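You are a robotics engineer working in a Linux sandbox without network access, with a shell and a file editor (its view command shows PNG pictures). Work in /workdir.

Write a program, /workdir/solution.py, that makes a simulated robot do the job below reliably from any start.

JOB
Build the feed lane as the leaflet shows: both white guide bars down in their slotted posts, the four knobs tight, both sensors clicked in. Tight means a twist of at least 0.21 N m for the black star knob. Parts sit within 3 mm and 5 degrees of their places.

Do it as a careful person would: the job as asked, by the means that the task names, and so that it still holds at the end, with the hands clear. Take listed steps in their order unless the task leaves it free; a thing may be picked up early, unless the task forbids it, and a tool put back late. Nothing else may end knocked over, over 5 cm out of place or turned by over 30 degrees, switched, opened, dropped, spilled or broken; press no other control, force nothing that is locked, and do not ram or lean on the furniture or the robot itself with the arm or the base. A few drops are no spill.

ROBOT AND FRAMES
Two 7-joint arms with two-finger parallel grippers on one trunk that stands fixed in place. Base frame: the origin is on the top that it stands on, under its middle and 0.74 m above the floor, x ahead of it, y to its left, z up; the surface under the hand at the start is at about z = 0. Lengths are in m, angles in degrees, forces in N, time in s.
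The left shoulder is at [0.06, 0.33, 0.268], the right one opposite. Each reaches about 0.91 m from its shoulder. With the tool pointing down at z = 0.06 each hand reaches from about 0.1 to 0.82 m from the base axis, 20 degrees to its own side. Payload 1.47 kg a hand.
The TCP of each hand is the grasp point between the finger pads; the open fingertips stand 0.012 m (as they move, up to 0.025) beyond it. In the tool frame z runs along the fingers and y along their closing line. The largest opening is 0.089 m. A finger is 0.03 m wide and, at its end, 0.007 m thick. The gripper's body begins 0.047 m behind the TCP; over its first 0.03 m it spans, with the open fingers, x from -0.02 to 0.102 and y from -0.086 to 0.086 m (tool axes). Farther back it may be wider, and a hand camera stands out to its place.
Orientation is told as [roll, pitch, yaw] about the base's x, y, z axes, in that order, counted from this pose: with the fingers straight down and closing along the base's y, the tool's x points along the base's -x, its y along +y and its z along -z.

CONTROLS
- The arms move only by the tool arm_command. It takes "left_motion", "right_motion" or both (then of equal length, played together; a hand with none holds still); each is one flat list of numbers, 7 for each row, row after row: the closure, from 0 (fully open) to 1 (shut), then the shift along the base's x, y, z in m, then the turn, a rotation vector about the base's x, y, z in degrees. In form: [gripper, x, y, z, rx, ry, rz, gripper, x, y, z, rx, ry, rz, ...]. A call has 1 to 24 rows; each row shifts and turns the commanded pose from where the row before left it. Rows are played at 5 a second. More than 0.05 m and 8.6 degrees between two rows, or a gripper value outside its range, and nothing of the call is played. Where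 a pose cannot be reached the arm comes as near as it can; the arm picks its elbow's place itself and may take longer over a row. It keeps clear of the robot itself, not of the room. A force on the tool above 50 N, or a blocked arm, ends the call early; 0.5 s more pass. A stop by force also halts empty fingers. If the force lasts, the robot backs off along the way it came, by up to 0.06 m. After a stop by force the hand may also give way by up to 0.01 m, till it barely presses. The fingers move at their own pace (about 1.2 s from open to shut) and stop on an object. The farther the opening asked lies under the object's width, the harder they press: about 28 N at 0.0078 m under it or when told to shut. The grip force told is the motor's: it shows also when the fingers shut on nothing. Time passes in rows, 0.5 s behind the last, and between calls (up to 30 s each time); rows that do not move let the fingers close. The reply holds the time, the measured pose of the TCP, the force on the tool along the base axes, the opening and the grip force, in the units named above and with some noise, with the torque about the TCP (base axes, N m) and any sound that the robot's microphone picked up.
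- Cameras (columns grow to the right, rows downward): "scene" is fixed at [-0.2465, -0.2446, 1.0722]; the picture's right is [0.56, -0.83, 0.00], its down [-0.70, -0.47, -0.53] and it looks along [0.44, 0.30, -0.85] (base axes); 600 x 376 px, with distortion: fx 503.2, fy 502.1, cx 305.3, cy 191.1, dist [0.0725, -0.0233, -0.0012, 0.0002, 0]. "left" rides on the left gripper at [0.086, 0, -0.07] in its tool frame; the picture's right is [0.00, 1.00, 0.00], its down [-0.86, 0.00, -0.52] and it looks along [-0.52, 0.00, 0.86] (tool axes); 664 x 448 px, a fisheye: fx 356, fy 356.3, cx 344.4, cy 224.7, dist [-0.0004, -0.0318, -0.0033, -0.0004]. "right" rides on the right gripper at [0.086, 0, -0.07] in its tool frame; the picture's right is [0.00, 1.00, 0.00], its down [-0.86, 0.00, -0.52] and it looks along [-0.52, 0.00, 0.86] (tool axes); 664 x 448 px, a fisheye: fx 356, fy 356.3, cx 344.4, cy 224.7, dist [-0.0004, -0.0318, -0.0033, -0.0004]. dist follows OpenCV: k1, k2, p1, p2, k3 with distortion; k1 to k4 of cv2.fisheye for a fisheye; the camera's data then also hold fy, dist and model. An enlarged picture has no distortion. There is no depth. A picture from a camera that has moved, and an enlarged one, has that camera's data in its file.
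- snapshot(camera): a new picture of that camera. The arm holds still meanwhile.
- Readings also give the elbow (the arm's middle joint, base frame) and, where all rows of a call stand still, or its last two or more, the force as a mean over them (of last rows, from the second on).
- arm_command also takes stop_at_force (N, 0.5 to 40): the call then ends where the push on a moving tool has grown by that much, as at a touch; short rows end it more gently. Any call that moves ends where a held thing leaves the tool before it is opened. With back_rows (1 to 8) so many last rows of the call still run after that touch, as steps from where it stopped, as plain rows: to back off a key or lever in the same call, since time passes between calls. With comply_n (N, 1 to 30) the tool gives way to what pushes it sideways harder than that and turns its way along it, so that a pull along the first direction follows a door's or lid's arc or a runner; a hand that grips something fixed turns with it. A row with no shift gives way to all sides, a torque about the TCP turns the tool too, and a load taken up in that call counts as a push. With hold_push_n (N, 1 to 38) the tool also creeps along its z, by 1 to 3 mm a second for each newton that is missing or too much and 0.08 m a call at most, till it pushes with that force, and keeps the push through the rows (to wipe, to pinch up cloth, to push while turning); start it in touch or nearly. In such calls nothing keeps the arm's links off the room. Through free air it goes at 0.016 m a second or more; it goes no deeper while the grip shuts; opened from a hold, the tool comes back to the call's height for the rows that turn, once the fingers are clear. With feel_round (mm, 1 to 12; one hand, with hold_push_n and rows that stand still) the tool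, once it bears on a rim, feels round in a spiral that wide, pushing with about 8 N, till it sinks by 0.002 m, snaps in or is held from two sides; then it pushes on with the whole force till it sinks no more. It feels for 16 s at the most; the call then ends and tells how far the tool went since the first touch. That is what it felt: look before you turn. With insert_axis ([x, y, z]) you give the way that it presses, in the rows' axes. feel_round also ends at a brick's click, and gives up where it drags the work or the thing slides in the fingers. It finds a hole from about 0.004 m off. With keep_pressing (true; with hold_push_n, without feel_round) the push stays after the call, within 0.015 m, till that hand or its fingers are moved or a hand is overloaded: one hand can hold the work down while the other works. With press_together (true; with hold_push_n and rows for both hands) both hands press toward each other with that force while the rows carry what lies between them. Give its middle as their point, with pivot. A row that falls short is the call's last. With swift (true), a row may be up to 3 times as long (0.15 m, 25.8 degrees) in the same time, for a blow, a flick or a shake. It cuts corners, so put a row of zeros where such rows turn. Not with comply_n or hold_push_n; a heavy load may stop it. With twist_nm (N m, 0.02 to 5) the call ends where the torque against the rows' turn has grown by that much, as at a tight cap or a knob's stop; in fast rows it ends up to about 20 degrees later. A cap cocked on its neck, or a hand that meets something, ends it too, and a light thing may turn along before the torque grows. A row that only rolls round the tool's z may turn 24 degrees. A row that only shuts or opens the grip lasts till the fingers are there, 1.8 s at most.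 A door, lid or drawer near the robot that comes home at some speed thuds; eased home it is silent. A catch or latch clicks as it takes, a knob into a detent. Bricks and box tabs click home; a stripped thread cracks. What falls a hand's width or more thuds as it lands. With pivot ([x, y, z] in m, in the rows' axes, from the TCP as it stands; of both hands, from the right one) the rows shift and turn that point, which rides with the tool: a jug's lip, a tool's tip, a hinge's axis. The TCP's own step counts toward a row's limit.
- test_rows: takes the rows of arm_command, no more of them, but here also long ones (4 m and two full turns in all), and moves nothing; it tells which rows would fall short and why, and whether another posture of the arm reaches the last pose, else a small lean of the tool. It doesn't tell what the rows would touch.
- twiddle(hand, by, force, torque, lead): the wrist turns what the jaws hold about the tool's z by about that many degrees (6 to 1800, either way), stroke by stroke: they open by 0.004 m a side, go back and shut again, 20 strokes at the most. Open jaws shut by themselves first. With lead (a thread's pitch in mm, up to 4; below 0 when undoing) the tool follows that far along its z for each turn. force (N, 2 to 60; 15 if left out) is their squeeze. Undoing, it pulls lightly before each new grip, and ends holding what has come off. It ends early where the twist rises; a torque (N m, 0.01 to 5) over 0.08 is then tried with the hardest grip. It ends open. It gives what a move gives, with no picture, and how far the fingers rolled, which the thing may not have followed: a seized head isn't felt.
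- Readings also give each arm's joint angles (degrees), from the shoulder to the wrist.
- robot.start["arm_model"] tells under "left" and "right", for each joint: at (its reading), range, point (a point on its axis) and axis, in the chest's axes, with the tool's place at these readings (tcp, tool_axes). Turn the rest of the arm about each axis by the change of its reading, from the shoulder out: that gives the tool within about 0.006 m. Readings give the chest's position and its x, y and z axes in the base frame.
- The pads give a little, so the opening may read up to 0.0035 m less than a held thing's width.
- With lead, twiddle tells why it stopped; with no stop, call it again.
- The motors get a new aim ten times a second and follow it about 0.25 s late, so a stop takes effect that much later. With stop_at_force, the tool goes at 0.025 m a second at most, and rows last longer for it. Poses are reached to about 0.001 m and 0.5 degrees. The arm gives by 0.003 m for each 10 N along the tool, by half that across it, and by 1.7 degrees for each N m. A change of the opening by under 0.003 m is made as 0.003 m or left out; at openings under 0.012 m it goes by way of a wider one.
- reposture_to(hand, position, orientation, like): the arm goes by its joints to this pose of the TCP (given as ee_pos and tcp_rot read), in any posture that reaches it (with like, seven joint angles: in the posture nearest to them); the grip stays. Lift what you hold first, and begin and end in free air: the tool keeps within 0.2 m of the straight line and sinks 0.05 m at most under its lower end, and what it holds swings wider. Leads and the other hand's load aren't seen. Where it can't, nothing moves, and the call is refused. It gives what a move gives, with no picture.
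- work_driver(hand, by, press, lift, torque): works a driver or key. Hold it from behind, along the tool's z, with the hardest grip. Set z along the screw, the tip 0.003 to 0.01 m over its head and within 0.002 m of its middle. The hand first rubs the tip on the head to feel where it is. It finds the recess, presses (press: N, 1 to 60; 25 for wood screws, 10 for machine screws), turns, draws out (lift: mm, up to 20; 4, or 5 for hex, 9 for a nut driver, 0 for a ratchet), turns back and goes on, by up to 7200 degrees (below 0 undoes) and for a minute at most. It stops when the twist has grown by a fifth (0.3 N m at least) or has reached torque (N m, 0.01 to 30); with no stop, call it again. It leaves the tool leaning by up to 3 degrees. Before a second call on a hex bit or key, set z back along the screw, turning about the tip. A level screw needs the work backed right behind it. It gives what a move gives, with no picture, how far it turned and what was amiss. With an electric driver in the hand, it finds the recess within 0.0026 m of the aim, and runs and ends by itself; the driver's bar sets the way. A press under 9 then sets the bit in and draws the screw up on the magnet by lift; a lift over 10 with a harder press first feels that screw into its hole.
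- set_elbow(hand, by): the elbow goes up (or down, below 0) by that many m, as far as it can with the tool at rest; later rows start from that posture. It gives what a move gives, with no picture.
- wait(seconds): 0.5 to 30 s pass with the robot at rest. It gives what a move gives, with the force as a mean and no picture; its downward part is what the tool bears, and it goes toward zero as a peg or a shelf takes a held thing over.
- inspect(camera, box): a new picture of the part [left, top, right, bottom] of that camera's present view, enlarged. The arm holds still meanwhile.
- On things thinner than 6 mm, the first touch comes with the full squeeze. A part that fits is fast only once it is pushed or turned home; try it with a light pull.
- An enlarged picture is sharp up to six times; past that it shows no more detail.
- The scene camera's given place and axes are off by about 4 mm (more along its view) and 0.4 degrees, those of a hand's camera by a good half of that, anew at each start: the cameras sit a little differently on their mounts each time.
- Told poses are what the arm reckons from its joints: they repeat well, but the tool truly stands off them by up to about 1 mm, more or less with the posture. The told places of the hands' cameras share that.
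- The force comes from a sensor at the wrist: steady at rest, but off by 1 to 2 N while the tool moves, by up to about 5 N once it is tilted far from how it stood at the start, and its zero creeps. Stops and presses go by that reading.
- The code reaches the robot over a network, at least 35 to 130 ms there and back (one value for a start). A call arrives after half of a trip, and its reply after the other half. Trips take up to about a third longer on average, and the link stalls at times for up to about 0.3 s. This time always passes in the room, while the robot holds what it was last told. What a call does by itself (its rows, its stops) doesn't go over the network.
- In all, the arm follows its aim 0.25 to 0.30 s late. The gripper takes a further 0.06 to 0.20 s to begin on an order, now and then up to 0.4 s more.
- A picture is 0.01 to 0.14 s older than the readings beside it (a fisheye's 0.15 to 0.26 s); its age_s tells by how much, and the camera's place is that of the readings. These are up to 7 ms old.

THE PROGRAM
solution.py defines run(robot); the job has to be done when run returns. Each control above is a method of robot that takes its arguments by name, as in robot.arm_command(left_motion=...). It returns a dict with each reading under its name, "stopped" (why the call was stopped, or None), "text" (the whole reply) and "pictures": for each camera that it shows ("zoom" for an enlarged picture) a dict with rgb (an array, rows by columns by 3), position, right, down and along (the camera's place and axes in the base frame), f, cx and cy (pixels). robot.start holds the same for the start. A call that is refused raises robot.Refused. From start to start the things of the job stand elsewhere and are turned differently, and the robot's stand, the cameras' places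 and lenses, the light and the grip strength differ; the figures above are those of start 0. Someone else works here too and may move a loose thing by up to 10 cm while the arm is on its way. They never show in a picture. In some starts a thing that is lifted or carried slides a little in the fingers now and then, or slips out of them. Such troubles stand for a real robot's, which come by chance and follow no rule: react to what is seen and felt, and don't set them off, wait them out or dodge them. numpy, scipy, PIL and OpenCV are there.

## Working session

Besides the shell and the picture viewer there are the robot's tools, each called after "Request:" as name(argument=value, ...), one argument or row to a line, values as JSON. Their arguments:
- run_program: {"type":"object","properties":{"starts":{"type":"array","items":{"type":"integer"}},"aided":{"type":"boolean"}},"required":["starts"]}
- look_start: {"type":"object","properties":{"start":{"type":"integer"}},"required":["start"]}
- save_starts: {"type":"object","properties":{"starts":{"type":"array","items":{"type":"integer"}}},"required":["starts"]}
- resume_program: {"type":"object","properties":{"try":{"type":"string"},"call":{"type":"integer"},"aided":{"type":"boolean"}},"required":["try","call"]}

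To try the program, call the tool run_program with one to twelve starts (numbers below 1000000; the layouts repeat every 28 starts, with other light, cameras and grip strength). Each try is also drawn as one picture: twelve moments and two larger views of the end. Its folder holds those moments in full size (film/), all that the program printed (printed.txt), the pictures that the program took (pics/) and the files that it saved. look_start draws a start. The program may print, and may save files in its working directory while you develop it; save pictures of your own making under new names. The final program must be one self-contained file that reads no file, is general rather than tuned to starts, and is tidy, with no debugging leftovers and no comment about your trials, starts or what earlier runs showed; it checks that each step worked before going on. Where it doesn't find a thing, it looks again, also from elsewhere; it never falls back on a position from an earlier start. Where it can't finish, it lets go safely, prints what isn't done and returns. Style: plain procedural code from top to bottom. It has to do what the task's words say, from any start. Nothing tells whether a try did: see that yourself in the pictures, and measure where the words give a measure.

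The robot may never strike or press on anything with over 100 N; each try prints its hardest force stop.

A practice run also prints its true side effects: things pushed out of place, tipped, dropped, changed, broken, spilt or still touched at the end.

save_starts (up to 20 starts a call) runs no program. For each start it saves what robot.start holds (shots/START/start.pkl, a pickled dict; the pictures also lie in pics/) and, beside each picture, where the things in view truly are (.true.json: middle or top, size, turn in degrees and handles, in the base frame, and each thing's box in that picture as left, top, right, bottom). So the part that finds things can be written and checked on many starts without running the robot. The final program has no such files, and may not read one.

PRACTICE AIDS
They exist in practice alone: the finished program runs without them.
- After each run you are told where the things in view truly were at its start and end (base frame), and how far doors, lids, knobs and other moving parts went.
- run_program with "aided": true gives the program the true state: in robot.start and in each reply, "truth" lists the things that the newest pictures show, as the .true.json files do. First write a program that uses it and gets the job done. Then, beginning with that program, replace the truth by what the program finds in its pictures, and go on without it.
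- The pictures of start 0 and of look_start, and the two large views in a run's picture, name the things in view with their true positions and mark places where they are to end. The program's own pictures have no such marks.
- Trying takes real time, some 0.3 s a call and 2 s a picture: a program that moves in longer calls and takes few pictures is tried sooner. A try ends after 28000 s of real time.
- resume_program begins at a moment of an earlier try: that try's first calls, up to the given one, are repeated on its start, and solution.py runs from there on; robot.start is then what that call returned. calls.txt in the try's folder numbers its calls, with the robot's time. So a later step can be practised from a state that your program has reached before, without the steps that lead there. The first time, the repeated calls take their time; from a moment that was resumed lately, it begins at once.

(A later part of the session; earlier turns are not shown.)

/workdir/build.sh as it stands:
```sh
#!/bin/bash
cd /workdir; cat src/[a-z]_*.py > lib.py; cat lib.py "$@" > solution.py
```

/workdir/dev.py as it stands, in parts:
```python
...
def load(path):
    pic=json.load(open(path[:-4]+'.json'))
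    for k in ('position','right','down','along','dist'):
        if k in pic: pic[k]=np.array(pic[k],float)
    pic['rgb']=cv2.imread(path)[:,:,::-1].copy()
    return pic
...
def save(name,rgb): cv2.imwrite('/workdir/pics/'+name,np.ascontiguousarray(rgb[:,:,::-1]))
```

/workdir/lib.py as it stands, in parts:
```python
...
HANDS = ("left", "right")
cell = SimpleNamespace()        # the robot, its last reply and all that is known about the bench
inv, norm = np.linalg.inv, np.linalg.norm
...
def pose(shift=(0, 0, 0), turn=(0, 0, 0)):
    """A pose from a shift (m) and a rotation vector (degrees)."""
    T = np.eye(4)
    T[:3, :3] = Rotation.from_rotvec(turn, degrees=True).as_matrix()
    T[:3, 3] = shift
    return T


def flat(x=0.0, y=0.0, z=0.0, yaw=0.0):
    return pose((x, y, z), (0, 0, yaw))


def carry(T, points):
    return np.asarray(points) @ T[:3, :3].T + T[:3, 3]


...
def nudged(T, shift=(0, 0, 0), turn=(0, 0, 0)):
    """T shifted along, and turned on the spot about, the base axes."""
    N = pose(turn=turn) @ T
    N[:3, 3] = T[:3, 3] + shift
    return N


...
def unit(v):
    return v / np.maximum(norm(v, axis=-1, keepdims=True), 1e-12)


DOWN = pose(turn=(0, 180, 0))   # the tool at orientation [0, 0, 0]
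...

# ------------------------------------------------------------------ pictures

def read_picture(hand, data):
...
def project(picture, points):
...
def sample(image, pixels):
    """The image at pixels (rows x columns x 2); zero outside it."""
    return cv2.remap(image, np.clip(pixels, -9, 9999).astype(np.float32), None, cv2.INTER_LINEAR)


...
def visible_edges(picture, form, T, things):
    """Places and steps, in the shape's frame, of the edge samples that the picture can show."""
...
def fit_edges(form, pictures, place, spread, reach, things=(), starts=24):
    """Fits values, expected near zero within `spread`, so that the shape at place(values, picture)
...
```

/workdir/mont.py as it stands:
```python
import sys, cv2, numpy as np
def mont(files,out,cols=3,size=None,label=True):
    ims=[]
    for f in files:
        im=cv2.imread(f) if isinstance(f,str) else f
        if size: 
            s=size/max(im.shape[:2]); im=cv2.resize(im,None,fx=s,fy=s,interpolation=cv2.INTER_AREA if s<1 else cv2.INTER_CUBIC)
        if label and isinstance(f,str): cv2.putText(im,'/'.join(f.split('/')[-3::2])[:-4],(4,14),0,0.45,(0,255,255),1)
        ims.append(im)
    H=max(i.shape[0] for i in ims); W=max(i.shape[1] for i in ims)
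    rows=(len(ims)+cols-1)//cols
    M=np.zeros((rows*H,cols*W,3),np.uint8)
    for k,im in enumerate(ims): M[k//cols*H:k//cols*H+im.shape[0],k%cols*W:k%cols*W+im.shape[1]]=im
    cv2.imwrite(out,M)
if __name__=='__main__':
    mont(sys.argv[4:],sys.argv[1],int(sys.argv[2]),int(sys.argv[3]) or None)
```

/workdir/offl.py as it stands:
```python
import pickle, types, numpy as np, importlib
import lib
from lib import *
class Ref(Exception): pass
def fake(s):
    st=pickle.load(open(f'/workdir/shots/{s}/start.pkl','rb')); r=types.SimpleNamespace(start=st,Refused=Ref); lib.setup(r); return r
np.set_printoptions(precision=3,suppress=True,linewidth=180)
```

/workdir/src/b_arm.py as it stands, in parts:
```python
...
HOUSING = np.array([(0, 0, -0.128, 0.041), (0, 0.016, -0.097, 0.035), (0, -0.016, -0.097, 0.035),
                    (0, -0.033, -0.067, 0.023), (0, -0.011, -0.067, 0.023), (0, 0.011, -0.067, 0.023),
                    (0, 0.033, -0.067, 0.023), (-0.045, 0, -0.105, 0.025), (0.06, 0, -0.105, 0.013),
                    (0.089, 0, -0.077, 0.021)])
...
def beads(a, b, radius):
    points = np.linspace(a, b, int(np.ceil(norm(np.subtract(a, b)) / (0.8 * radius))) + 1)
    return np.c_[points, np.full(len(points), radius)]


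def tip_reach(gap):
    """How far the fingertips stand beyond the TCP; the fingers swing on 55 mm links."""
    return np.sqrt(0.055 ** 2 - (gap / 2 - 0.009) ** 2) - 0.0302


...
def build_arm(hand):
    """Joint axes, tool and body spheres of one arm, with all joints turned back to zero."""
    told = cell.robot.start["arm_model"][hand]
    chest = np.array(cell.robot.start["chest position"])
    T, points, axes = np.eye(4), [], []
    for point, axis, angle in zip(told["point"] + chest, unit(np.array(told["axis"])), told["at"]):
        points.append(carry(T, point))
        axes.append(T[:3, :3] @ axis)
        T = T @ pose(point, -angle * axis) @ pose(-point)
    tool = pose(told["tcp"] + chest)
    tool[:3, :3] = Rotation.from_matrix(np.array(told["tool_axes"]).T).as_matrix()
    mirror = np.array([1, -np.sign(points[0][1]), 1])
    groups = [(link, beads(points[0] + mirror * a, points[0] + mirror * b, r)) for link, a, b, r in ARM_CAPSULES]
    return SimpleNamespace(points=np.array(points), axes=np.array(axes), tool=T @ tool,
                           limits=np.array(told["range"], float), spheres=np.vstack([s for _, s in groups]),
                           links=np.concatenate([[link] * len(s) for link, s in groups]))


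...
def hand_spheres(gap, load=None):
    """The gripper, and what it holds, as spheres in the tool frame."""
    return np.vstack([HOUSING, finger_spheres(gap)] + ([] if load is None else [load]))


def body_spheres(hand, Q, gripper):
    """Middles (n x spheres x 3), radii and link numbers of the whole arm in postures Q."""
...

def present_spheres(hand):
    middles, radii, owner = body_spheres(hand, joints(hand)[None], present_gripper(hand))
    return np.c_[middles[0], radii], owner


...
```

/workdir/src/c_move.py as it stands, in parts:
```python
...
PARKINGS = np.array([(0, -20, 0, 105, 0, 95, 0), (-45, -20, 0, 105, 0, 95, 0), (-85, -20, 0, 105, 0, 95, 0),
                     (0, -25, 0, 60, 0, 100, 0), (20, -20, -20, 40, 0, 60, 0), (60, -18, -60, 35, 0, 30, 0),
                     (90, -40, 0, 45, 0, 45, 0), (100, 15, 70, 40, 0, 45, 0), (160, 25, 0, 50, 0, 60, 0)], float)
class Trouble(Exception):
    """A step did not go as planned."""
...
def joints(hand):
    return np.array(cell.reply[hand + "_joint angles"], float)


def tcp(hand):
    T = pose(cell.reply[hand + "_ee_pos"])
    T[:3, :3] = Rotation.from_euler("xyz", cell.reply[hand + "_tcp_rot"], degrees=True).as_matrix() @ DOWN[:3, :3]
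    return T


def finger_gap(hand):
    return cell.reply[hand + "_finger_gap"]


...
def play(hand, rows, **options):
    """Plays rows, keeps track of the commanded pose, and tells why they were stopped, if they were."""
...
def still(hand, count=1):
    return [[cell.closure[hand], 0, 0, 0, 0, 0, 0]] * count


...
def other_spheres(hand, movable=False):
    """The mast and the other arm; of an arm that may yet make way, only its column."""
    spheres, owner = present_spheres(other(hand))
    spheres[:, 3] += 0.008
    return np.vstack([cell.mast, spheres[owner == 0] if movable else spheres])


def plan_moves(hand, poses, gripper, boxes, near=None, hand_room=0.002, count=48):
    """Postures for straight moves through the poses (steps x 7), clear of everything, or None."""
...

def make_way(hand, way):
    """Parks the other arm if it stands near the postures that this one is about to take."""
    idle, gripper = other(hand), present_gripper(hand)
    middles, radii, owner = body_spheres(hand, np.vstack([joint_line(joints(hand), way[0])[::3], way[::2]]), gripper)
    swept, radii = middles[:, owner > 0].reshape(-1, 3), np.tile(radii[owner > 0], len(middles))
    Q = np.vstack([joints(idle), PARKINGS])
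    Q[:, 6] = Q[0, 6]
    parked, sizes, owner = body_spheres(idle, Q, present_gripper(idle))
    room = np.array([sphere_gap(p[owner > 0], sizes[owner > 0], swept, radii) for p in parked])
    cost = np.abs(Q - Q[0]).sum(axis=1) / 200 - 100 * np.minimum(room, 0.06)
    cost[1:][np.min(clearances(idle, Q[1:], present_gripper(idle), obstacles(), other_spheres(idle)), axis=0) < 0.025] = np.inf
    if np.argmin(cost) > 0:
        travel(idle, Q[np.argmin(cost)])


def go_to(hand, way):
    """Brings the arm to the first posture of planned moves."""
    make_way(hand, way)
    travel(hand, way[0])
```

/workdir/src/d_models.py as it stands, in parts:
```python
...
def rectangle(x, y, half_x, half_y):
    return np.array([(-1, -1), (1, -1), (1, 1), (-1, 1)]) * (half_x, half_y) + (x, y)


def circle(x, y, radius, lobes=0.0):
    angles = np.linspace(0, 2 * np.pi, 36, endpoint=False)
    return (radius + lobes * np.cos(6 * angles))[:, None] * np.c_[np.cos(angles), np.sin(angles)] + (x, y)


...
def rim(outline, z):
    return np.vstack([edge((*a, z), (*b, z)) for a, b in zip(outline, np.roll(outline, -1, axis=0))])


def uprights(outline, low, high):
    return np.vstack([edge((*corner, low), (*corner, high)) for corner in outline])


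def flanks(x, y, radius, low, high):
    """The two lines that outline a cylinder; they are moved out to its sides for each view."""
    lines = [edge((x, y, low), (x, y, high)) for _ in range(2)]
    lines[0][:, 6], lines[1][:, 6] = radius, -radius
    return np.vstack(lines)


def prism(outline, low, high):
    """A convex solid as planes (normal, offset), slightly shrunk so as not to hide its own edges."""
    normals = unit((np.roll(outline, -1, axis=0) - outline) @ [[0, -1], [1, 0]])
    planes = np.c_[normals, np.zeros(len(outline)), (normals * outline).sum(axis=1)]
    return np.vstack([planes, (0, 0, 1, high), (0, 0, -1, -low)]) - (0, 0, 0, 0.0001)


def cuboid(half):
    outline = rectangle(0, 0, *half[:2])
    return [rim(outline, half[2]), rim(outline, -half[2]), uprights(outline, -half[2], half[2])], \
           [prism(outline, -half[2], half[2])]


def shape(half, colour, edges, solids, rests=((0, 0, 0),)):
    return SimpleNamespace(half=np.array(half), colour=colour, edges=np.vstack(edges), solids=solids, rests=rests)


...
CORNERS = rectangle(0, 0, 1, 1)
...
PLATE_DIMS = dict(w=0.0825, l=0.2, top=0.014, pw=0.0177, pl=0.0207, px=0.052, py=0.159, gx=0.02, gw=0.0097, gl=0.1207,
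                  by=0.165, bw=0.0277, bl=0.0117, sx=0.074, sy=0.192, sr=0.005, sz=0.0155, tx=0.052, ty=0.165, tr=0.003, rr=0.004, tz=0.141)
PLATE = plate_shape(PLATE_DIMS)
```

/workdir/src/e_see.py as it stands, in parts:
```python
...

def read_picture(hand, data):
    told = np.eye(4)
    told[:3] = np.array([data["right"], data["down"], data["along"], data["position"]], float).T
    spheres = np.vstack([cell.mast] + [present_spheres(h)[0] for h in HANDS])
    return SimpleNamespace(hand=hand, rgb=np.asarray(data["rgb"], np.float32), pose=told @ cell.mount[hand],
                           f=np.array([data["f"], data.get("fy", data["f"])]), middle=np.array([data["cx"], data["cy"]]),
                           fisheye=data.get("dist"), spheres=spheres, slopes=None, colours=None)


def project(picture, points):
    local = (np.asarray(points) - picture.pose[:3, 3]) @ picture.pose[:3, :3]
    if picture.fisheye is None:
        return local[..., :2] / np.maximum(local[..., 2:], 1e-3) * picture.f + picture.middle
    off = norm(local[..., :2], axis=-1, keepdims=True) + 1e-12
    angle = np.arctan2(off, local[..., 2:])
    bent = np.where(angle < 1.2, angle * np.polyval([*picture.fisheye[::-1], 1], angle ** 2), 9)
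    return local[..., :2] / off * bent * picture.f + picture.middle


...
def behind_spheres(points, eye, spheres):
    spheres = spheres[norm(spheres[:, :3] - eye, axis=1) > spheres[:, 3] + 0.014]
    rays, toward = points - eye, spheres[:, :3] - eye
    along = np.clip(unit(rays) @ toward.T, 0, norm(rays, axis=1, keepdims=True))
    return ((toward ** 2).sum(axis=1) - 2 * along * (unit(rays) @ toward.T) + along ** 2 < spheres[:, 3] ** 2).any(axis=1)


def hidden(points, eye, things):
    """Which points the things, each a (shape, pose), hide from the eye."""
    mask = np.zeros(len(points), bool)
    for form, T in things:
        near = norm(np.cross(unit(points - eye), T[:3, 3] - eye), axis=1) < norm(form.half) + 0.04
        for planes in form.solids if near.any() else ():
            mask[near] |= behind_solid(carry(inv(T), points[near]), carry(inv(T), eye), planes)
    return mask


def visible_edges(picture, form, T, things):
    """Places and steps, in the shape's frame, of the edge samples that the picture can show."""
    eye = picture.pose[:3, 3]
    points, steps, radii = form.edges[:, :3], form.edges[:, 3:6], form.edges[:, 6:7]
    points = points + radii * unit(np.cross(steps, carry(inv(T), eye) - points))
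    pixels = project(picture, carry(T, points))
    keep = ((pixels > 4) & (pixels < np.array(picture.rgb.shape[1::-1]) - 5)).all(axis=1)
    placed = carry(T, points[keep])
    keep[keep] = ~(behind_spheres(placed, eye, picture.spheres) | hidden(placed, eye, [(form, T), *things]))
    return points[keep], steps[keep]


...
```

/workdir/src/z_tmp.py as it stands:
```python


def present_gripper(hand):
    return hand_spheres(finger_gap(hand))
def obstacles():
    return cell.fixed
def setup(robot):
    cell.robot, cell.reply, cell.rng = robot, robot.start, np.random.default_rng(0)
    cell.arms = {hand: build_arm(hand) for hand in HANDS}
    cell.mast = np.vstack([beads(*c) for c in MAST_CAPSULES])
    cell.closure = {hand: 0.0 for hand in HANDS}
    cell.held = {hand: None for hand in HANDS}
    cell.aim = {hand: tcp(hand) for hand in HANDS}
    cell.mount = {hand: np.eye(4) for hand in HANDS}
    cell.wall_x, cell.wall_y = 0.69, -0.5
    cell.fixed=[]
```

```bash
cd /workdir; cat >> src/d_models.py <<'E'


def post_shape(hole=-0.006, r=0.0048, back=0.008, side=0.012):
    outline = np.array([(-0.02, -0.017), (0.02, -0.017), (0.02, -side), (back, -side), (back, side), (0.02, side),
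                        (0.02, 0.017), (-0.02, 0.017)])
    edges = [rim(o, z) for o in (outline, circle(hole, 0, r)) for z in (-0.0525, 0.0525)]
    walls = [rectangle((back - 0.02) / 2, 0, (back + 0.02) / 2, 0.017)] + \
            [rectangle(0, s * (0.017 + side) / 2, 0.02, (0.017 - side) / 2) for s in (-1, 1)]
    return shape((0.02, 0.017, 0.0525), "light", edges + [uprights(outline, -0.0525, 0.0525)],
                 [prism(o, -0.0525, 0.0525) for o in walls])


def bridge_shape(hx=0.052, r=0.0048, R=0.0093):
    half = (0.022, 0.07, 0.006)
    edges, solids = cuboid(half)
    edges += [rim(o, z) for o in (circle(0, -hx, r), circle(0, hx, r), circle(0, 0, R)) for z in (-0.006, 0.006)]
    return shape(half, "blue", edges, solids)


def knob_shape(r=0.015, lobes=0.001, ch=0.0012, low=0.0):
    edges = [rim(circle(0, 0, r - ch, lobes), 0.012), rim(circle(0, 0, r, lobes), 0.012 - ch), rim(circle(0, 0, r, lobes), low),
             rim(circle(0, 0, 0.0048)[::6], 0.012)]
    return shape((0.016, 0.0145, 0.012), "dark", edges, [prism(circle(0, 0, r + lobes)[::6], low, 0.012 - ch), prism(circle(0, 0, r + lobes - ch)[::6], low, 0.012),
                                                         prism(circle(0, 0, 0.008)[::3], -0.012, low)])


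def sensor_shape(steps=((0.009, -0.027, 0.0), (0.013, 0.0, 0.005), (0.011, 0.005, 0.027))):
    edges = [e for r, low, high in steps
             for e in (rim(circle(0, 0, r), low), rim(circle(0, 0, r), high), flanks(0, 0, r, low, high))]
    return shape((0.013, 0.013, 0.027), "orange", edges, [prism(circle(0, 0, r)[::2], low, high) for r, low, high in steps],
                 rests=((0, 0, 0), (0, 90, 0)))


def holder_shape(half=(0.045, 0.016, 0.014), hx=0.025, r=0.0095):
    edges, solids = cuboid(half)
    return shape(half, "grey", edges + [rim(circle(x, 0, r), half[2]) for x in (-hx, hx)], solids)


def box_shape(half, colour):
    return shape(half, colour, *cuboid(half))


SHAPES = {"strip": box_shape((0.12, 0.009, 0.008), "green"), "block": box_shape((0.011, 0.027, 0.0275), "red"),
          "post": post_shape(), "bar": box_shape((0.15, 0.011, 0.0495), "light"), "bridge": bridge_shape(),
          "knob": knob_shape(), "sensor": sensor_shape(), "holder": holder_shape(), "plate": PLATE}
E
cat > src/f_find.py <<'E'


# ------------------------------------------------------------------ finding things

BOX_CORNERS = np.array([(x, y, z) for z in (-1, 1) for x, y in CORNERS])
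TOP_VIEW = 520      # pixels across a picture that is redrawn as seen straight down, 45 degrees to each side


def to_top_view(eye, points):
    rays = np.asarray(points) - eye
    return (rays[..., :2] / np.maximum(-rays[..., 2:], 0.005) + 1) * TOP_VIEW / 2


def paint(mask, pixels, value):
    cv2.fillConvexPoly(mask, cv2.convexHull(np.round(16 * np.clip(pixels, -9999, 9999)).astype(np.int32)), value, shift=4)


def colour_maps(picture):
    """The picture redrawn as seen straight down: where each colour is, judged against the brown
    of the bench, and where the robot leaves the view free."""
    eye = picture.pose[:3, 3]
    slopes = np.arange(TOP_VIEW) * 2 / TOP_VIEW - 1
    ground = eye + eye[2] * np.dstack([*np.meshgrid(slopes, slopes), np.full((TOP_VIEW, TOP_VIEW), -1)])
    pixels = project(picture, ground)
    free = (sample(np.ones(picture.rgb.shape[:2], np.float32), pixels) > 0.99).astype(np.uint8)
    for *middle, radius in picture.spheres:
        if norm(middle - eye) > radius + 0.014 and middle[2] < eye[2] - radius:
            paint(free, to_top_view(eye, middle + 1.1 * radius * BALL), 0)
    free &= ((ground[..., :2] > cell.bench[0] - 0.03) & (ground[..., :2] < cell.bench[1] + 0.02)).all(axis=2)
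    red, green, blue = np.log(sample(cv2.GaussianBlur(picture.rgb, (0, 0), 0.6), pixels) + 4).transpose(2, 0, 1)
    tones = np.dstack([red - blue, green - (red + blue) / 2, (red + green + blue) / 3])
    brown = tones[(free > 0) & (np.abs(tones[..., 0] - 0.5) < 0.4) & (np.abs(tones[..., 1]) < 0.15)]
    if len(brown) < 2000:
        return {}, free
    brown = brown[brown[:, 0] > np.percentile(brown[:, 0], 80) - 0.14]
    warm, green, light = (tones - np.median(brown, axis=0)).transpose(2, 0, 1)
    grey = (warm > -0.8) & (warm < -0.15) & (np.abs(green) < 0.2)
    return {"green": (green > 0.3) & (warm < 0.2), "blue": (warm < -0.9) & (green < 0.3), "red": (warm > 0.5) & (green < -0.3),
            "orange": (warm > 0.75) & (green > -0.3), "grey": grey, "dark": grey & (light < 0.3),
            "light": (warm > -0.8) & (np.abs(green) < 0.2) & (light > 0) & (warm < -0.15 + 0.2 * np.maximum(light - 0.4, 0))}, free


BALL = unit(np.vstack([BOX_CORNERS, np.eye(3), -np.eye(3)]).astype(float))


def outline_points(kind, T):
    """Points that span a thing, and points that span the piece of it which is sure to show its colour."""
    if kind == "sensor":
        cap = [(*p, z) for p in circle(0, 0, 0.011)[::3] for z in (0.005, 0.027)]
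        return carry(T, cap + [(*p, -0.027) for p in circle(0, 0, 0.011)[::3]]), carry(T, cap)
    if kind == "knob":
        points = carry(T, [(*p, z) for p in circle(0, 0, 0.015)[::3] for z in (0, 0.012)])
        return points, points
    corners = carry(T, BOX_CORNERS * SHAPES[kind].half)
    corners[:, 2] = np.maximum(corners[:, 2], 0)
    return corners, corners[np.argsort(corners[:, 2])[4:]] if kind == "post" else corners


def match_outline(kind, T, eye, evidence, window):
    """Slides a thing's outline, as seen at pose T, over a window of the evidence (1 for its colour,
    -1 for another, 0 for unknown); gives the best score and pose."""
    whole, sure = (to_top_view(eye, p) for p in outline_points(kind, T))
    corner = np.floor(whole.min(axis=0)) - 5
    masks = np.zeros((2, *(np.ceil(whole.max(axis=0)) + 6 - corner).astype(int)[::-1]), np.uint8)
    paint(masks[0], whole - corner, 1)
    paint(masks[1], sure - corner, 1)
    ring = cv2.dilate(masks[0], np.ones((9, 9), np.uint8)) - masks[0]
    template = (masks[1] / max(masks[1].sum(), 1) - ring / ring.sum()).astype(np.float32) / 2
    size = tuple(int(v) for v in np.array(template.shape[::-1]) + 2 * window)
    patch = cv2.warpAffine(evidence, np.c_[np.eye(2), window - corner], size)
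    _, score, _, at = cv2.minMaxLoc(cv2.matchTemplate(patch, template, cv2.TM_CCORR))
    return score, nudged(T, (*((np.array(at) - window) * 2 / TOP_VIEW * (eye[2] - outline_points(kind, T)[1][:, 2].mean())), 0))


def suggestions(picture, kind, things):
    """For each patch of the right colour that no known thing explains: poses worth a closer test."""
    if picture.colours is None:
        picture.colours = colour_maps(picture)
    form, eye, (colours, free) = SHAPES[kind], picture.pose[:3, 3], picture.colours
    if not colours:
        return
    free = free.copy()
    for known, T in things:
        paint(free, to_top_view(eye, carry(T, BOX_CORNERS * (known.half + 0.002))), 0)
    evidence = np.where(colours[form.colour], free, -1.0 * free).astype(np.float32)
    count, _, boxes, middles = cv2.connectedComponentsWithStats(
        cv2.morphologyEx((evidence > 0).astype(np.uint8), cv2.MORPH_OPEN, np.ones((3, 3), np.uint8)))
    for box, middle in zip(boxes[1:], middles[1:]):
        found = []
        for rest in form.rests:
            lying = pose(turn=rest)
            lying[2, 3] = np.abs(lying[2, :3]) @ form.half if kind != "plate" else 0
            sure = outline_points(kind, lying)[1]
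            spot = eye + (eye[2] - sure[:, 2].mean()) * np.array([*(middle * 2 / TOP_VIEW - 1), -1])
            area = cv2.contourArea(cv2.convexHull(to_top_view(eye, sure - sure.mean(axis=0) + spot).astype(np.float32)))
            if box[4] < 0.3 * area:
                continue
            span, sectors, step = YAW_SEARCH.get(kind, (180, 1, 4))
            window = int(min(max(box[2:4]) / 3 + 6, 60))
            for sector in np.arange(0, span, step).reshape(sectors, -1):
                tries = []
                for yaw in sector:
                    T = flat(yaw=yaw) @ lying
                    T = nudged(T, spot - outline_points(kind, T)[1].mean(axis=0))
                    tries.append(match_outline(kind, T, eye, evidence, window))
                found.append(match_outline(kind, max(tries, key=lambda t: t[0])[1], eye, evidence, 6))
        found = [(score, T) for score, T in found if score > 0.45]
        if found:
            yield found


YAW_SEARCH = {"post": (360, 4, 10), "sensor": (360, 12, 30), "knob": (60, 1, 60), "block": (180, 1, 6)}
E
./build.sh
cat > devp.py <<'E'
from offl import *
import dev, json, os
NOM=np.eye(4); NOM[:3,0]=(0,1,0); NOM[:3,1]=(-0.8572,0,-0.515); NOM[:3,2]=(-0.515,0,0.8572); NOM[:3,3]=(0.0866,0,-0.0698)
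def fpic(path,hand='right',gap=0.0888,robot=False):
    d=dev.load(path); p=lib.read_picture(hand,d)
    if not robot:
        tool=p.pose@inv(NOM); g=hand_spheres(gap); p.spheres=np.c_[carry(tool,g[:,:3]),g[:,3]]
    return p
def draw(p,items,things=(),scale=1,gain=1.0):
    im=cv2.resize(np.clip(p.rgb*gain,0,255).astype(np.uint8),None,fx=scale,fy=scale,interpolation=cv2.INTER_CUBIC)
    for form,T in items:
        pts,_=visible_edges(p,form,T,things)
        for u,v in (project(p,carry(T,pts))+0.5)*scale-0.5:
            cv2.circle(im,(int(round(u*16)),int(round(v*16))),8,(0,255,255),-1,cv2.LINE_AA,4)
    return im
def yaw_of(T): return np.degrees(np.arctan2(T[1,0],T[0,0]))
E
cat > t1.py <<'E'
from devp import *
fake(0); cell.bench=np.array([[-0.1,-0.9],[0.66,0.9]])
P='runs/005_start0/pics/'
pics=[fpic(P+n+'.png') for n in ('002_right','009_right','015_right','003_zoom','004_zoom','006_zoom','010_zoom','012_zoom')]
t=time.time()
for p in pics[:3]:
    for f in suggestions(p,'plate',[]): print([(round(s,2),T[:3,3],yaw_of(T)) for s,T in f])
print(time.time()-t)
T0=flat(0.237,0.203,0,1)
def place(v,p): return p.pose@pose(v[3:6],v[6:9])@inv(p.pose)@nudged(T0,(v[0],v[1],0),(0,0,v[2]))
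t=time.time()
v,s=fit_edges(PLATE,pics,place,[0.003,0.003,1,0.002,0.002,0.002,0.25,0.25,0.25],0.008,starts=60); print(v*[1000,1000,1,1000,1000,1000,1,1,1],s,time.time()-t)
from mont import mont
mont([draw(p,[(PLATE,place(v,p))],gain=1.5)[:,:,::-1] for p in pics[2:]],'pics/m1.png',3)
E
python3 t1.py
```

```text
[(0.79, array([0.235, 0.199, 0.   ]), np.float64(0.0))]
[(0.54, array([0.234, 0.201, 0.   ]), np.float64(0.0))]
0.9139256477355957
[-1.936 -0.935 -0.915 -0.378 -0.822  0.444 -0.078 -0.279  0.121] 0.4636285754080894 0.6388132572174072
```

View /workdir/pics/m1.png

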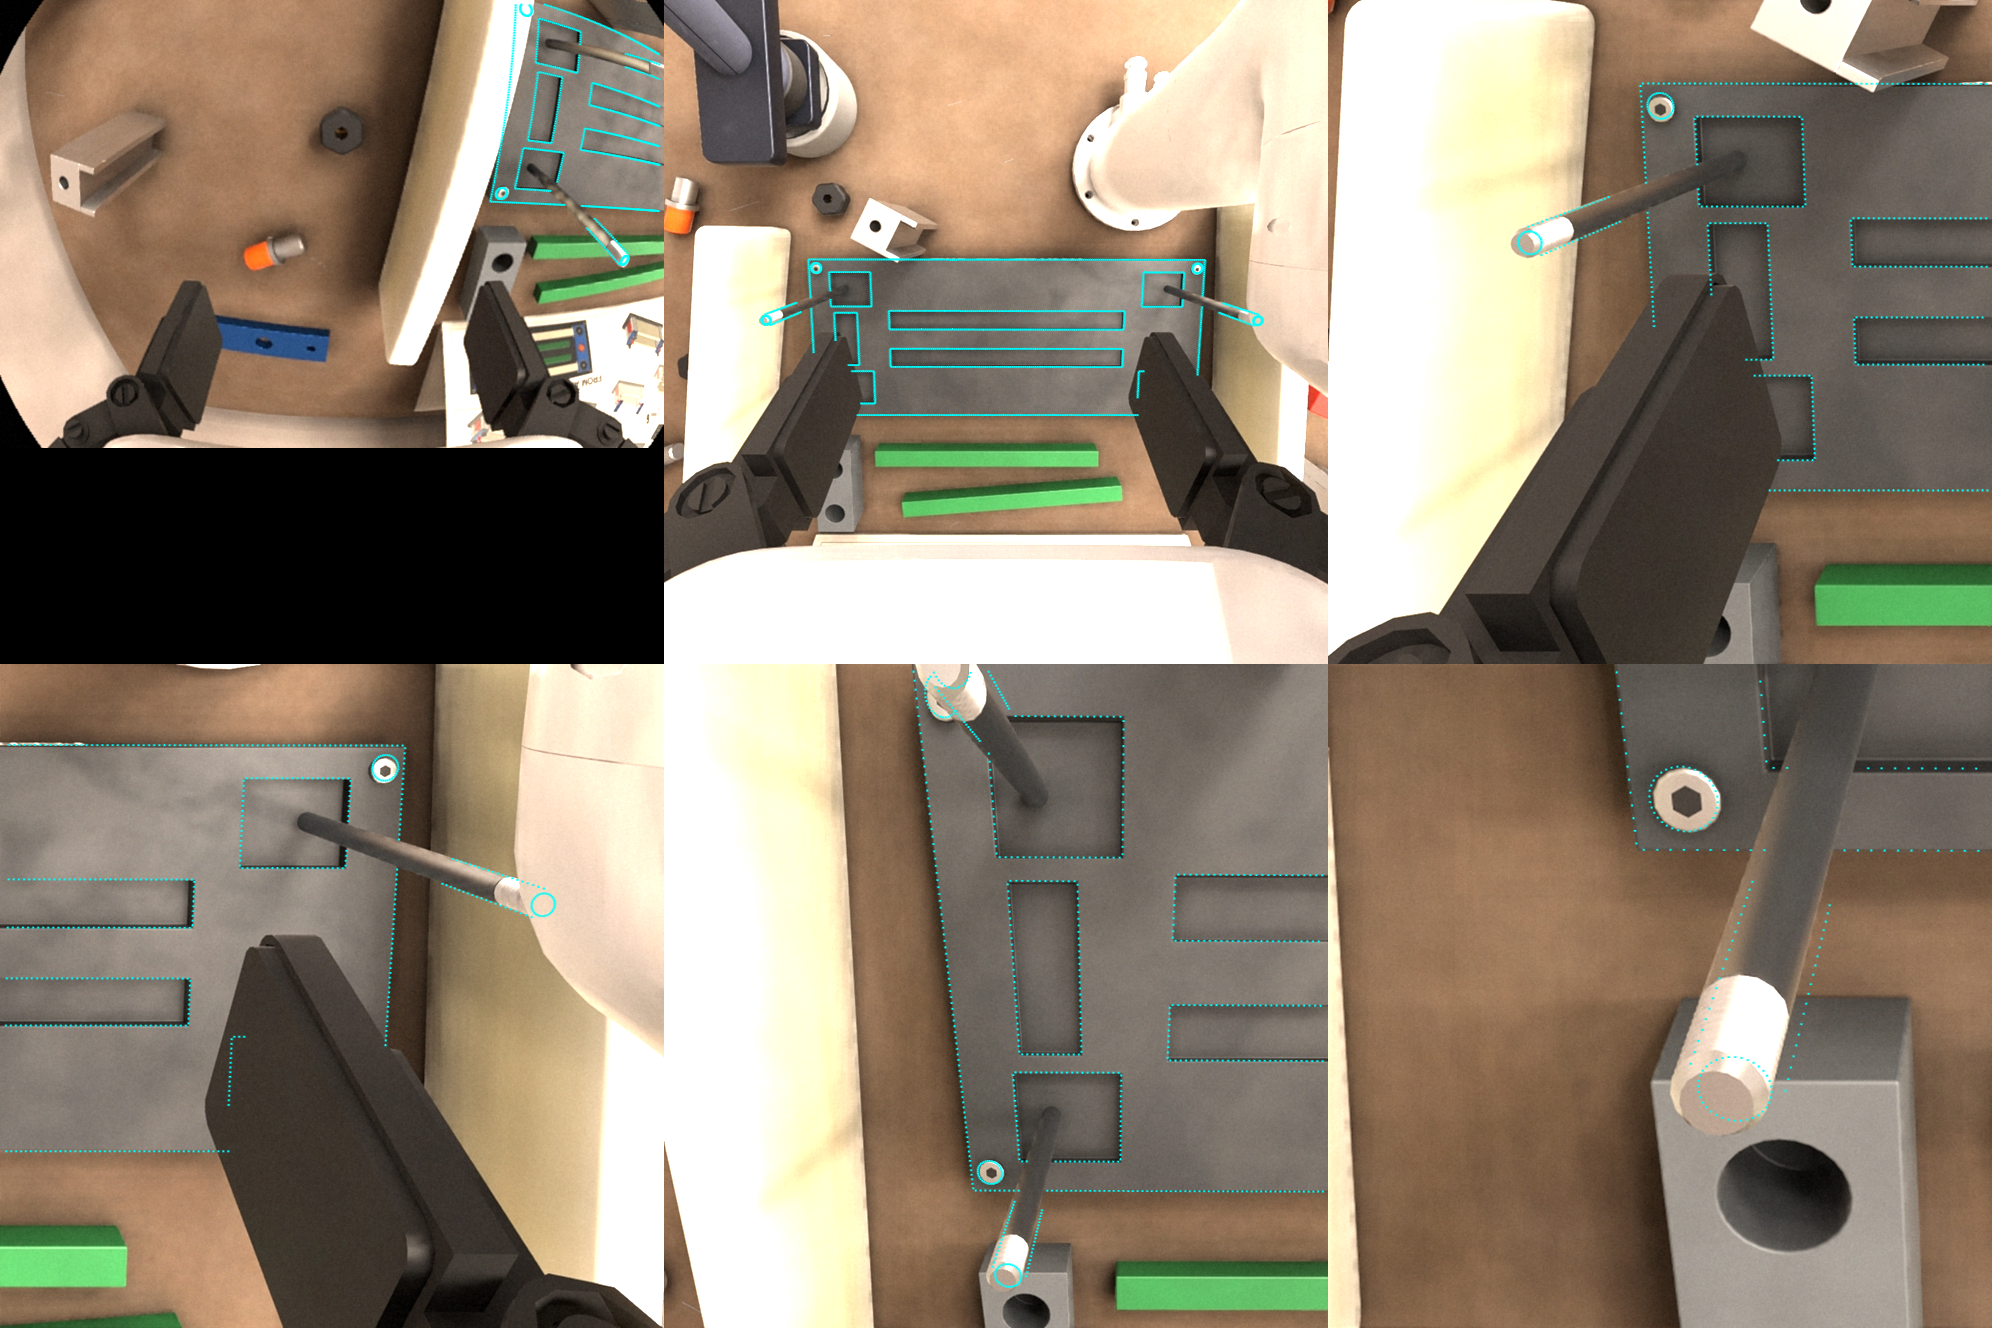

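```bash
cd /workdir; cat > t2.py <<'E'
from devp import *
fake(0)
P='runs/005_start0/pics/'
out=[]
for n,side in (('019_zoom',-1),('006_zoom',1)):
    p=fpic(P+n+'.png'); tool=p.pose@inv(NOM)
    X,Z=np.meshgrid(np.arange(-0.03,0.03,0.0001),np.arange(-0.04,0.025,0.0001))
    im=sample(p.rgb,project(p,carry(tool,np.dstack([X,np.full_like(X,side*0.0444),Z]))))
    im=np.clip(im*3,0,255).astype(np.uint8)
    for k in range(0,650,50):
        cv2.line(im,(k,0),(k,649),(255,255,0),1); cv2.line(im,(0,k),(599,k),(255,255,0),1)
        cv2.putText(im,f'{k/10-30:.0f}',(k+2,10),0,0.35,(255,0,0)); cv2.putText(im,f'{k/10-40:.0f}',(2,k+12),0,0.35,(255,0,0))
    out.append(im)
dev.save('o1.png',np.hstack(out))
for h in HANDS:
    d=cell.robot.start['pictures'][h]; T=np.eye(4); T[:3]=np.array([d['right'],d['down'],d['along'],d['position']]).T; print((inv(tcp(h))@T*1000).round(1))
E
python3 t2.py
```

```text
[[   0.2 -855.1 -518.4   86.9]
 [1000.    -0.1    0.4    0.5]
 [  -0.4 -518.4  855.1  -69.6]
 [   0.     0.     0.  1000. ]]
[[   1.  -855.2 -518.2   86.2]
 [1000.     1.1    0.     0.6]
 [   0.6 -518.2  855.2  -70.2]
 [   0.     0.     0.  1000. ]]
```

View /workdir/pics/o1.png

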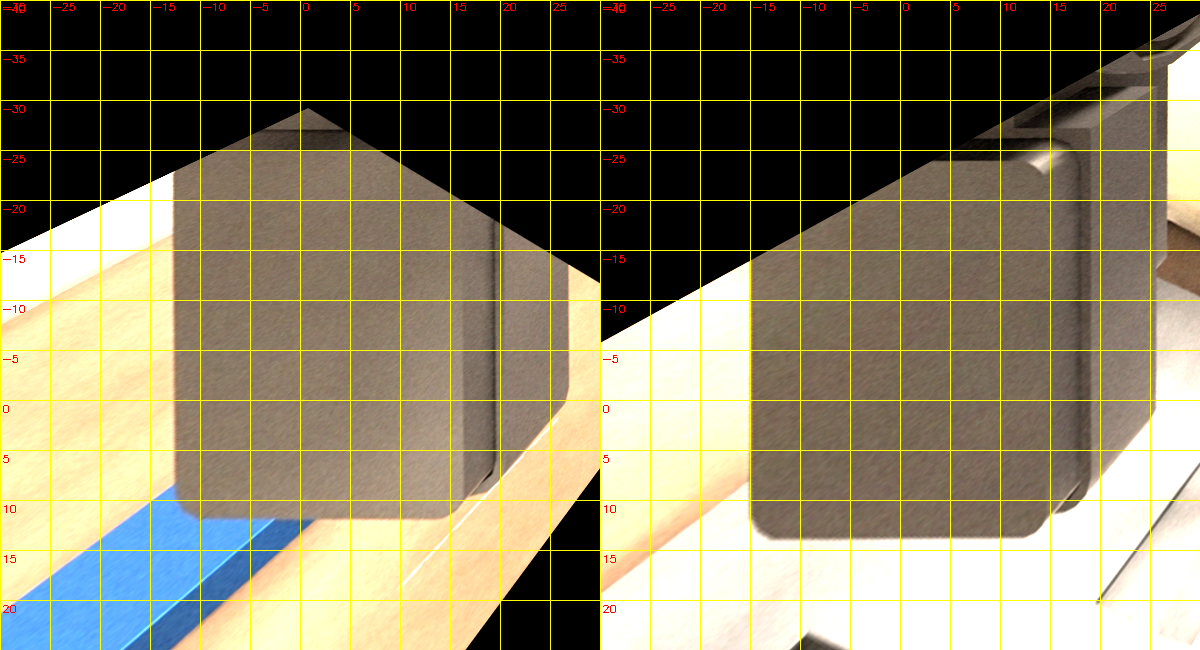

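```bash
cd /workdir; python3 - <<'E'
s=open('src/e_see.py').read()
old=s[s.index("def read_picture"):s.index("def project")]
new='''def camera_pose(data):
    T = np.eye(4)
    T[:3] = np.array([data["right"], data["down"], data["along"], data["position"]], float).T
    return T


def read_picture(hand, data):
    """A hand camera's picture, with the camera's corrected pose and what of the robot is in the way."""
    gap = finger_gap(hand)
    return SimpleNamespace(
        hand=hand, rgb=np.asarray(data["rgb"], np.float32), pose=camera_pose(data) @ cell.mount[hand], tool=tcp(hand),
        f=np.array([data["f"], data.get("fy", data["f"])]), middle=np.array([data["cx"], data["cy"]]),
        fisheye=data.get("dist"), spheres=np.vstack([cell.mast] + [present_spheres(h, False)[0] for h in HANDS]),
        fingers=[(FINGER, tcp(hand) @ pose((0, side * (gap / 2 + 0.006), tip_reach(gap) - 0.029))) for side in (-1, 1)],
        slopes=None, colours=None)


def snapshot(hand):
    return read_picture(hand, cell.robot.snapshot(camera=hand)["pictures"][hand])


def lens_at(hand, tool):
    """The hand's camera as it would stand with the tool at that pose."""
    lens = cell.lens[hand]
    return SimpleNamespace(**{**vars(lens), "pose": tool @ inv(lens.tool) @ lens.pose})


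def enlargement(hand, points):
    """An enlarged picture that covers the points."""
    height, width = cell.lens[hand].rgb.shape[:2]
    pixels = np.clip(project(lens_at(hand, tcp(hand)), points), 0, (width, height))
    size = np.clip(np.ptp(pixels, axis=0).max() + 20, 120, height)
    corner = np.clip((pixels.min(axis=0) + pixels.max(axis=0) - size) / 2, 0, (width - size, height - size))
    box = [int(v) for v in (*corner, *(corner + size))]
    return read_picture(hand, cell.robot.inspect(camera=hand, box=box)["pictures"]["zoom"])


'''
s=s.replace(old,new)
s=s.replace("hidden(placed, eye, [(form, T), *things])","\n                   hidden(placed, eye, [(form, T), *things, *picture.fingers])").replace("picture.spheres) | \n","picture.spheres) |\n")
s=s.replace("norm(form.half) + 0.04","form.span")
open('src/e_see.py','w').write(s)
s=open('src/b_arm.py').read()
s=s.replace('''def present_spheres(hand):
    middles, radii, owner = body_spheres(hand, joints(hand)[None], present_gripper(hand))''','''def present_spheres(hand, loaded=True):
    gripper = present_gripper(hand) if loaded else hand_spheres(finger_gap(hand))
    middles, radii, owner = body_spheres(hand, joints(hand)[None], gripper)''')
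open('src/b_arm.py','w').write(s)
s=open('src/d_models.py').read()
s=s.replace('''    return SimpleNamespace(half=np.array(half), colour=colour, edges=np.vstack(edges), solids=solids, rests=rests)''','''    edges = np.vstack(edges)
    return SimpleNamespace(half=np.array(half), colour=colour, edges=edges, solids=solids, rests=rests,
                           span=norm(edges[:, :3], axis=1).max() + 0.015)''')
s+='FINGER = box_shape((0.017, 0.007, 0.031), None)\n'
s=s.replace("tz=0.141","tz=0.143")
open('src/d_models.py','w').write(s)
s=open('src/f_find.py').read()
s=s.replace("    free &= ((ground","    for form, T in picture.fingers:\n        paint(free, to_top_view(eye, carry(T, BOX_CORNERS * form.half)), 0)\n    free &= ((ground")
s+='''

def refit(form, T, pictures, things, spread=(0.003, 0.003, 0.0005, 0.2, 0.2, 3), starts=24):
    """The pose near T at which the shape fits the pictures best, and how well."""
    reach = 2.5 * (max(spread[:3]) + np.radians(max(spread[3:])) * min(form.span, 0.05) / 2)
    values, support = fit_edges(form, pictures, lambda v, _: nudged(T, v[:3], v[3:]), spread, reach, things, starts)
    return nudged(T, values[:3], values[3:]), support


def aim_camera(hand, point, distance, yaws, slants=(0, 15, 30)):
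    """Brings the hand's camera to where it sees the point from above; tells whether it could."""
    outward = unit((point - cell.arms[hand].points[0]) * (1, 1, 0))
    side = np.cross((0, 0, 1), outward) * (1 if norm((point - cell.arms[hand].points[0])[:2]) < 0.4 else -1)
    around = point + 0.03 * BOX_CORNERS[:4]
    for slant in slants:
        for yaw in yaws:
            T = pose(point, slant * side) @ flat(yaw=yaw) @ DOWN @ pose((0.2 * distance - 0.086, 0, 0.07 - distance))
            way = plan_moves(hand, [T], present_gripper(hand), obstacles(), hand_room=0.03)
            if way is None:
                continue
            middles, radii, owner = body_spheres(hand, way[:1], HOUSING)
            body = np.vstack([np.c_[middles[0], radii][owner < 7], other_spheres(hand, movable=True)])
            if not behind_spheres(around, lens_at(hand, T).pose[:3, 3], body).any():
                go_to(hand, way, beads(point, T[:3, 3], 0.07))
                play(hand, still(hand))
                return True
    return False


def yaws_near(yaw):
    return yaw + np.array([0, 40, -40, 80, -80, 130, -130, 180])


def present_yaw(hand):
    return np.degrees(np.arctan2(*-tcp(hand)[1::-1, 0]))


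def hands_by_nearness(point):
    return sorted(HANDS, key=lambda hand: norm(point - cell.arms[hand].points[0]))


def view_from_above(point, distance):
    for hand in hands_by_nearness(point):
        if aim_camera(hand, point, distance, yaws_near(present_yaw(hand))):
            return snapshot(hand)
    return None


def box(low, high):
    return pose(np.add(low, high) / 2), np.subtract(high, low) / 2


def find_plate():
    """Finds the base plate, and from it the bench, the walls and the leaflet's stand."""
    for x, y in ((0.27, 0.0), (0.3, 0.15), (0.3, -0.15), (0.2, 0.0), (0.35, 0.3), (0.35, -0.3)):
        picture = view_from_above(np.array([x, y, 0]), 0.5)
        for found in suggestions(picture, "plate", []) if picture else ():
            T, support = refit(PLATE, max(found, key=lambda f: f[0])[1], [picture], [], (0.004, 0.004, 0.002, 0.3, 0.3, 2), 60)
            print("plate", found[0][0], T[:3, 3], support)
            if support > 0.25:
                set_plate(T)
                return
    raise Trouble("the base plate was not found")


def set_plate(T):
    x, y = T[:2, 3]
    cell.plate = flat(x, y, 0, np.degrees(np.arctan(T[1, 0] / T[0, 0])))
    cell.bench = np.array([(x - 0.37, y - 0.65), (x + 0.43, y + 0.65)])
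    cell.wall_x, cell.wall_y = x + 0.445, y - 0.695
    cell.fixed = [box((x + 0.23, y - 0.23, 0), (x + 0.42, y + 0.23, 0.3)), box((-0.2, -2, 0), (1, 2, 0.15))]
'''
open('src/f_find.py','w').write(s)
s=open('src/c_move.py').read()
s=s.replace('''def make_way(hand, way):
    """Parks the other arm if it stands near the postures that this one is about to take."""''','''def make_way(hand, way, sight):
    """Parks the other arm if it stands near the postures that this one is about to take, or in its sight."""''')
s=s.replace('''    Q = np.vstack([joints(idle), PARKINGS])''','''    swept, radii = np.vstack([swept, sight[:, :3]]), np.r_[radii, sight[:, 3] - 0.04]
    Q = np.vstack([joints(idle), PARKINGS])''')
s=s.replace("def go_to(hand, way):","def go_to(hand, way, sight=np.zeros((0, 4))):").replace("    make_way(hand, way)\n","    make_way(hand, way, sight)\n")
open('src/c_move.py','w').write(s)
s=open('src/z_tmp.py').read()
s=s.replace("    cell.fixed=[]","""    cell.fixed=[box((0.44,-2,0),(0.7,2,0.3)), box((-0.2, -2, 0), (1, 2, 0.15))]
    cell.bench=np.array([(-0.1,-0.9),(0.66,0.9)])
    cell.wall_x, cell.wall_y = 0.66, min(-0.48, (present_spheres("right")[0] @ (0, 1, 0, -1)).min() - 0.02)
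    cell.lens = {hand: read_picture(hand, robot.start["pictures"][hand]) for hand in HANDS}""")
open('src/z_tmp.py','w').write(s)
E
cat > e9.py <<'E'


import pickle
LOG=[]
def keep(p,tag):
    q=SimpleNamespace(**vars(p)); q.rgb=p.rgb.astype(np.uint8); q.slopes=q.colours=None; q.fingers=[T for _,T in p.fingers]; q.tag=tag
    LOG.append(q)
def run(robot):
    setup(robot); truth={}
    t0=time.time()
    snap=robot.snapshot
    def snap2(**k):
        r=snap(**k)
        for t in r.get('truth',[]): truth[(t['name'],tuple(t['centre']))]=t
        return r
    cell.robot=SimpleNamespace(**{n:getattr(robot,n) for n in ('inspect','arm_command','reposture_to','start','Refused')},snapshot=snap2)
    try:
        find_plate()
        print('plate',cell.plate[:3,3],time.time()-t0,cell.reply['clock'])
        for hand,s in zip(HANDS,(1,-1)):
            for y,yaw in ((0.13,-70),(0.13,70),(0.0,0),(-0.13,0)):
                pt=carry(cell.plate,(0,s*y,0.014))
                if aim_camera(hand,pt,0.33,yaws_near(yaw)[:5]):
                    keep(enlargement(hand,np.vstack([pt+BOX_CORNERS[:4]*(0.085,0.08,0),pt+BOX_CORNERS[:4]*(0.055,0.04,0)+(0,0,0.13)])),'cal')
                    print(hand,y,yaw,round(present_yaw(hand)),joints(hand),round(time.time()-t0),cell.reply['clock'])
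                else: print('no view',hand,y,yaw)
        for y,xs in ((0.15,(0.18,-0.12)),(0.42,(-0.12,0.05,0.25)),(-0.15,(0.18,-0.12)),(-0.42,(-0.12,0.05,0.25))):
            for x in xs:
                p=view_from_above(carry(cell.plate,(x,y,0)),0.48)
                if p: keep(p,'survey'); print('survey',x,y,p.hand,round(present_yaw(p.hand)),joints(p.hand),round(time.time()-t0),cell.reply['clock'])
                else: print('no survey',x,y)
    finally:
        pickle.dump(dict(pics=LOG,truth=list(truth.values()),plate=getattr(cell,'plate',None)),open('data.pkl','wb'))
E
./build.sh e9.py; python3 -c "
from offl import *
fake(0); print(cell.wall_y, present_yaw('left'))"
```

```text
-0.48 1.225861329817292e-17
```

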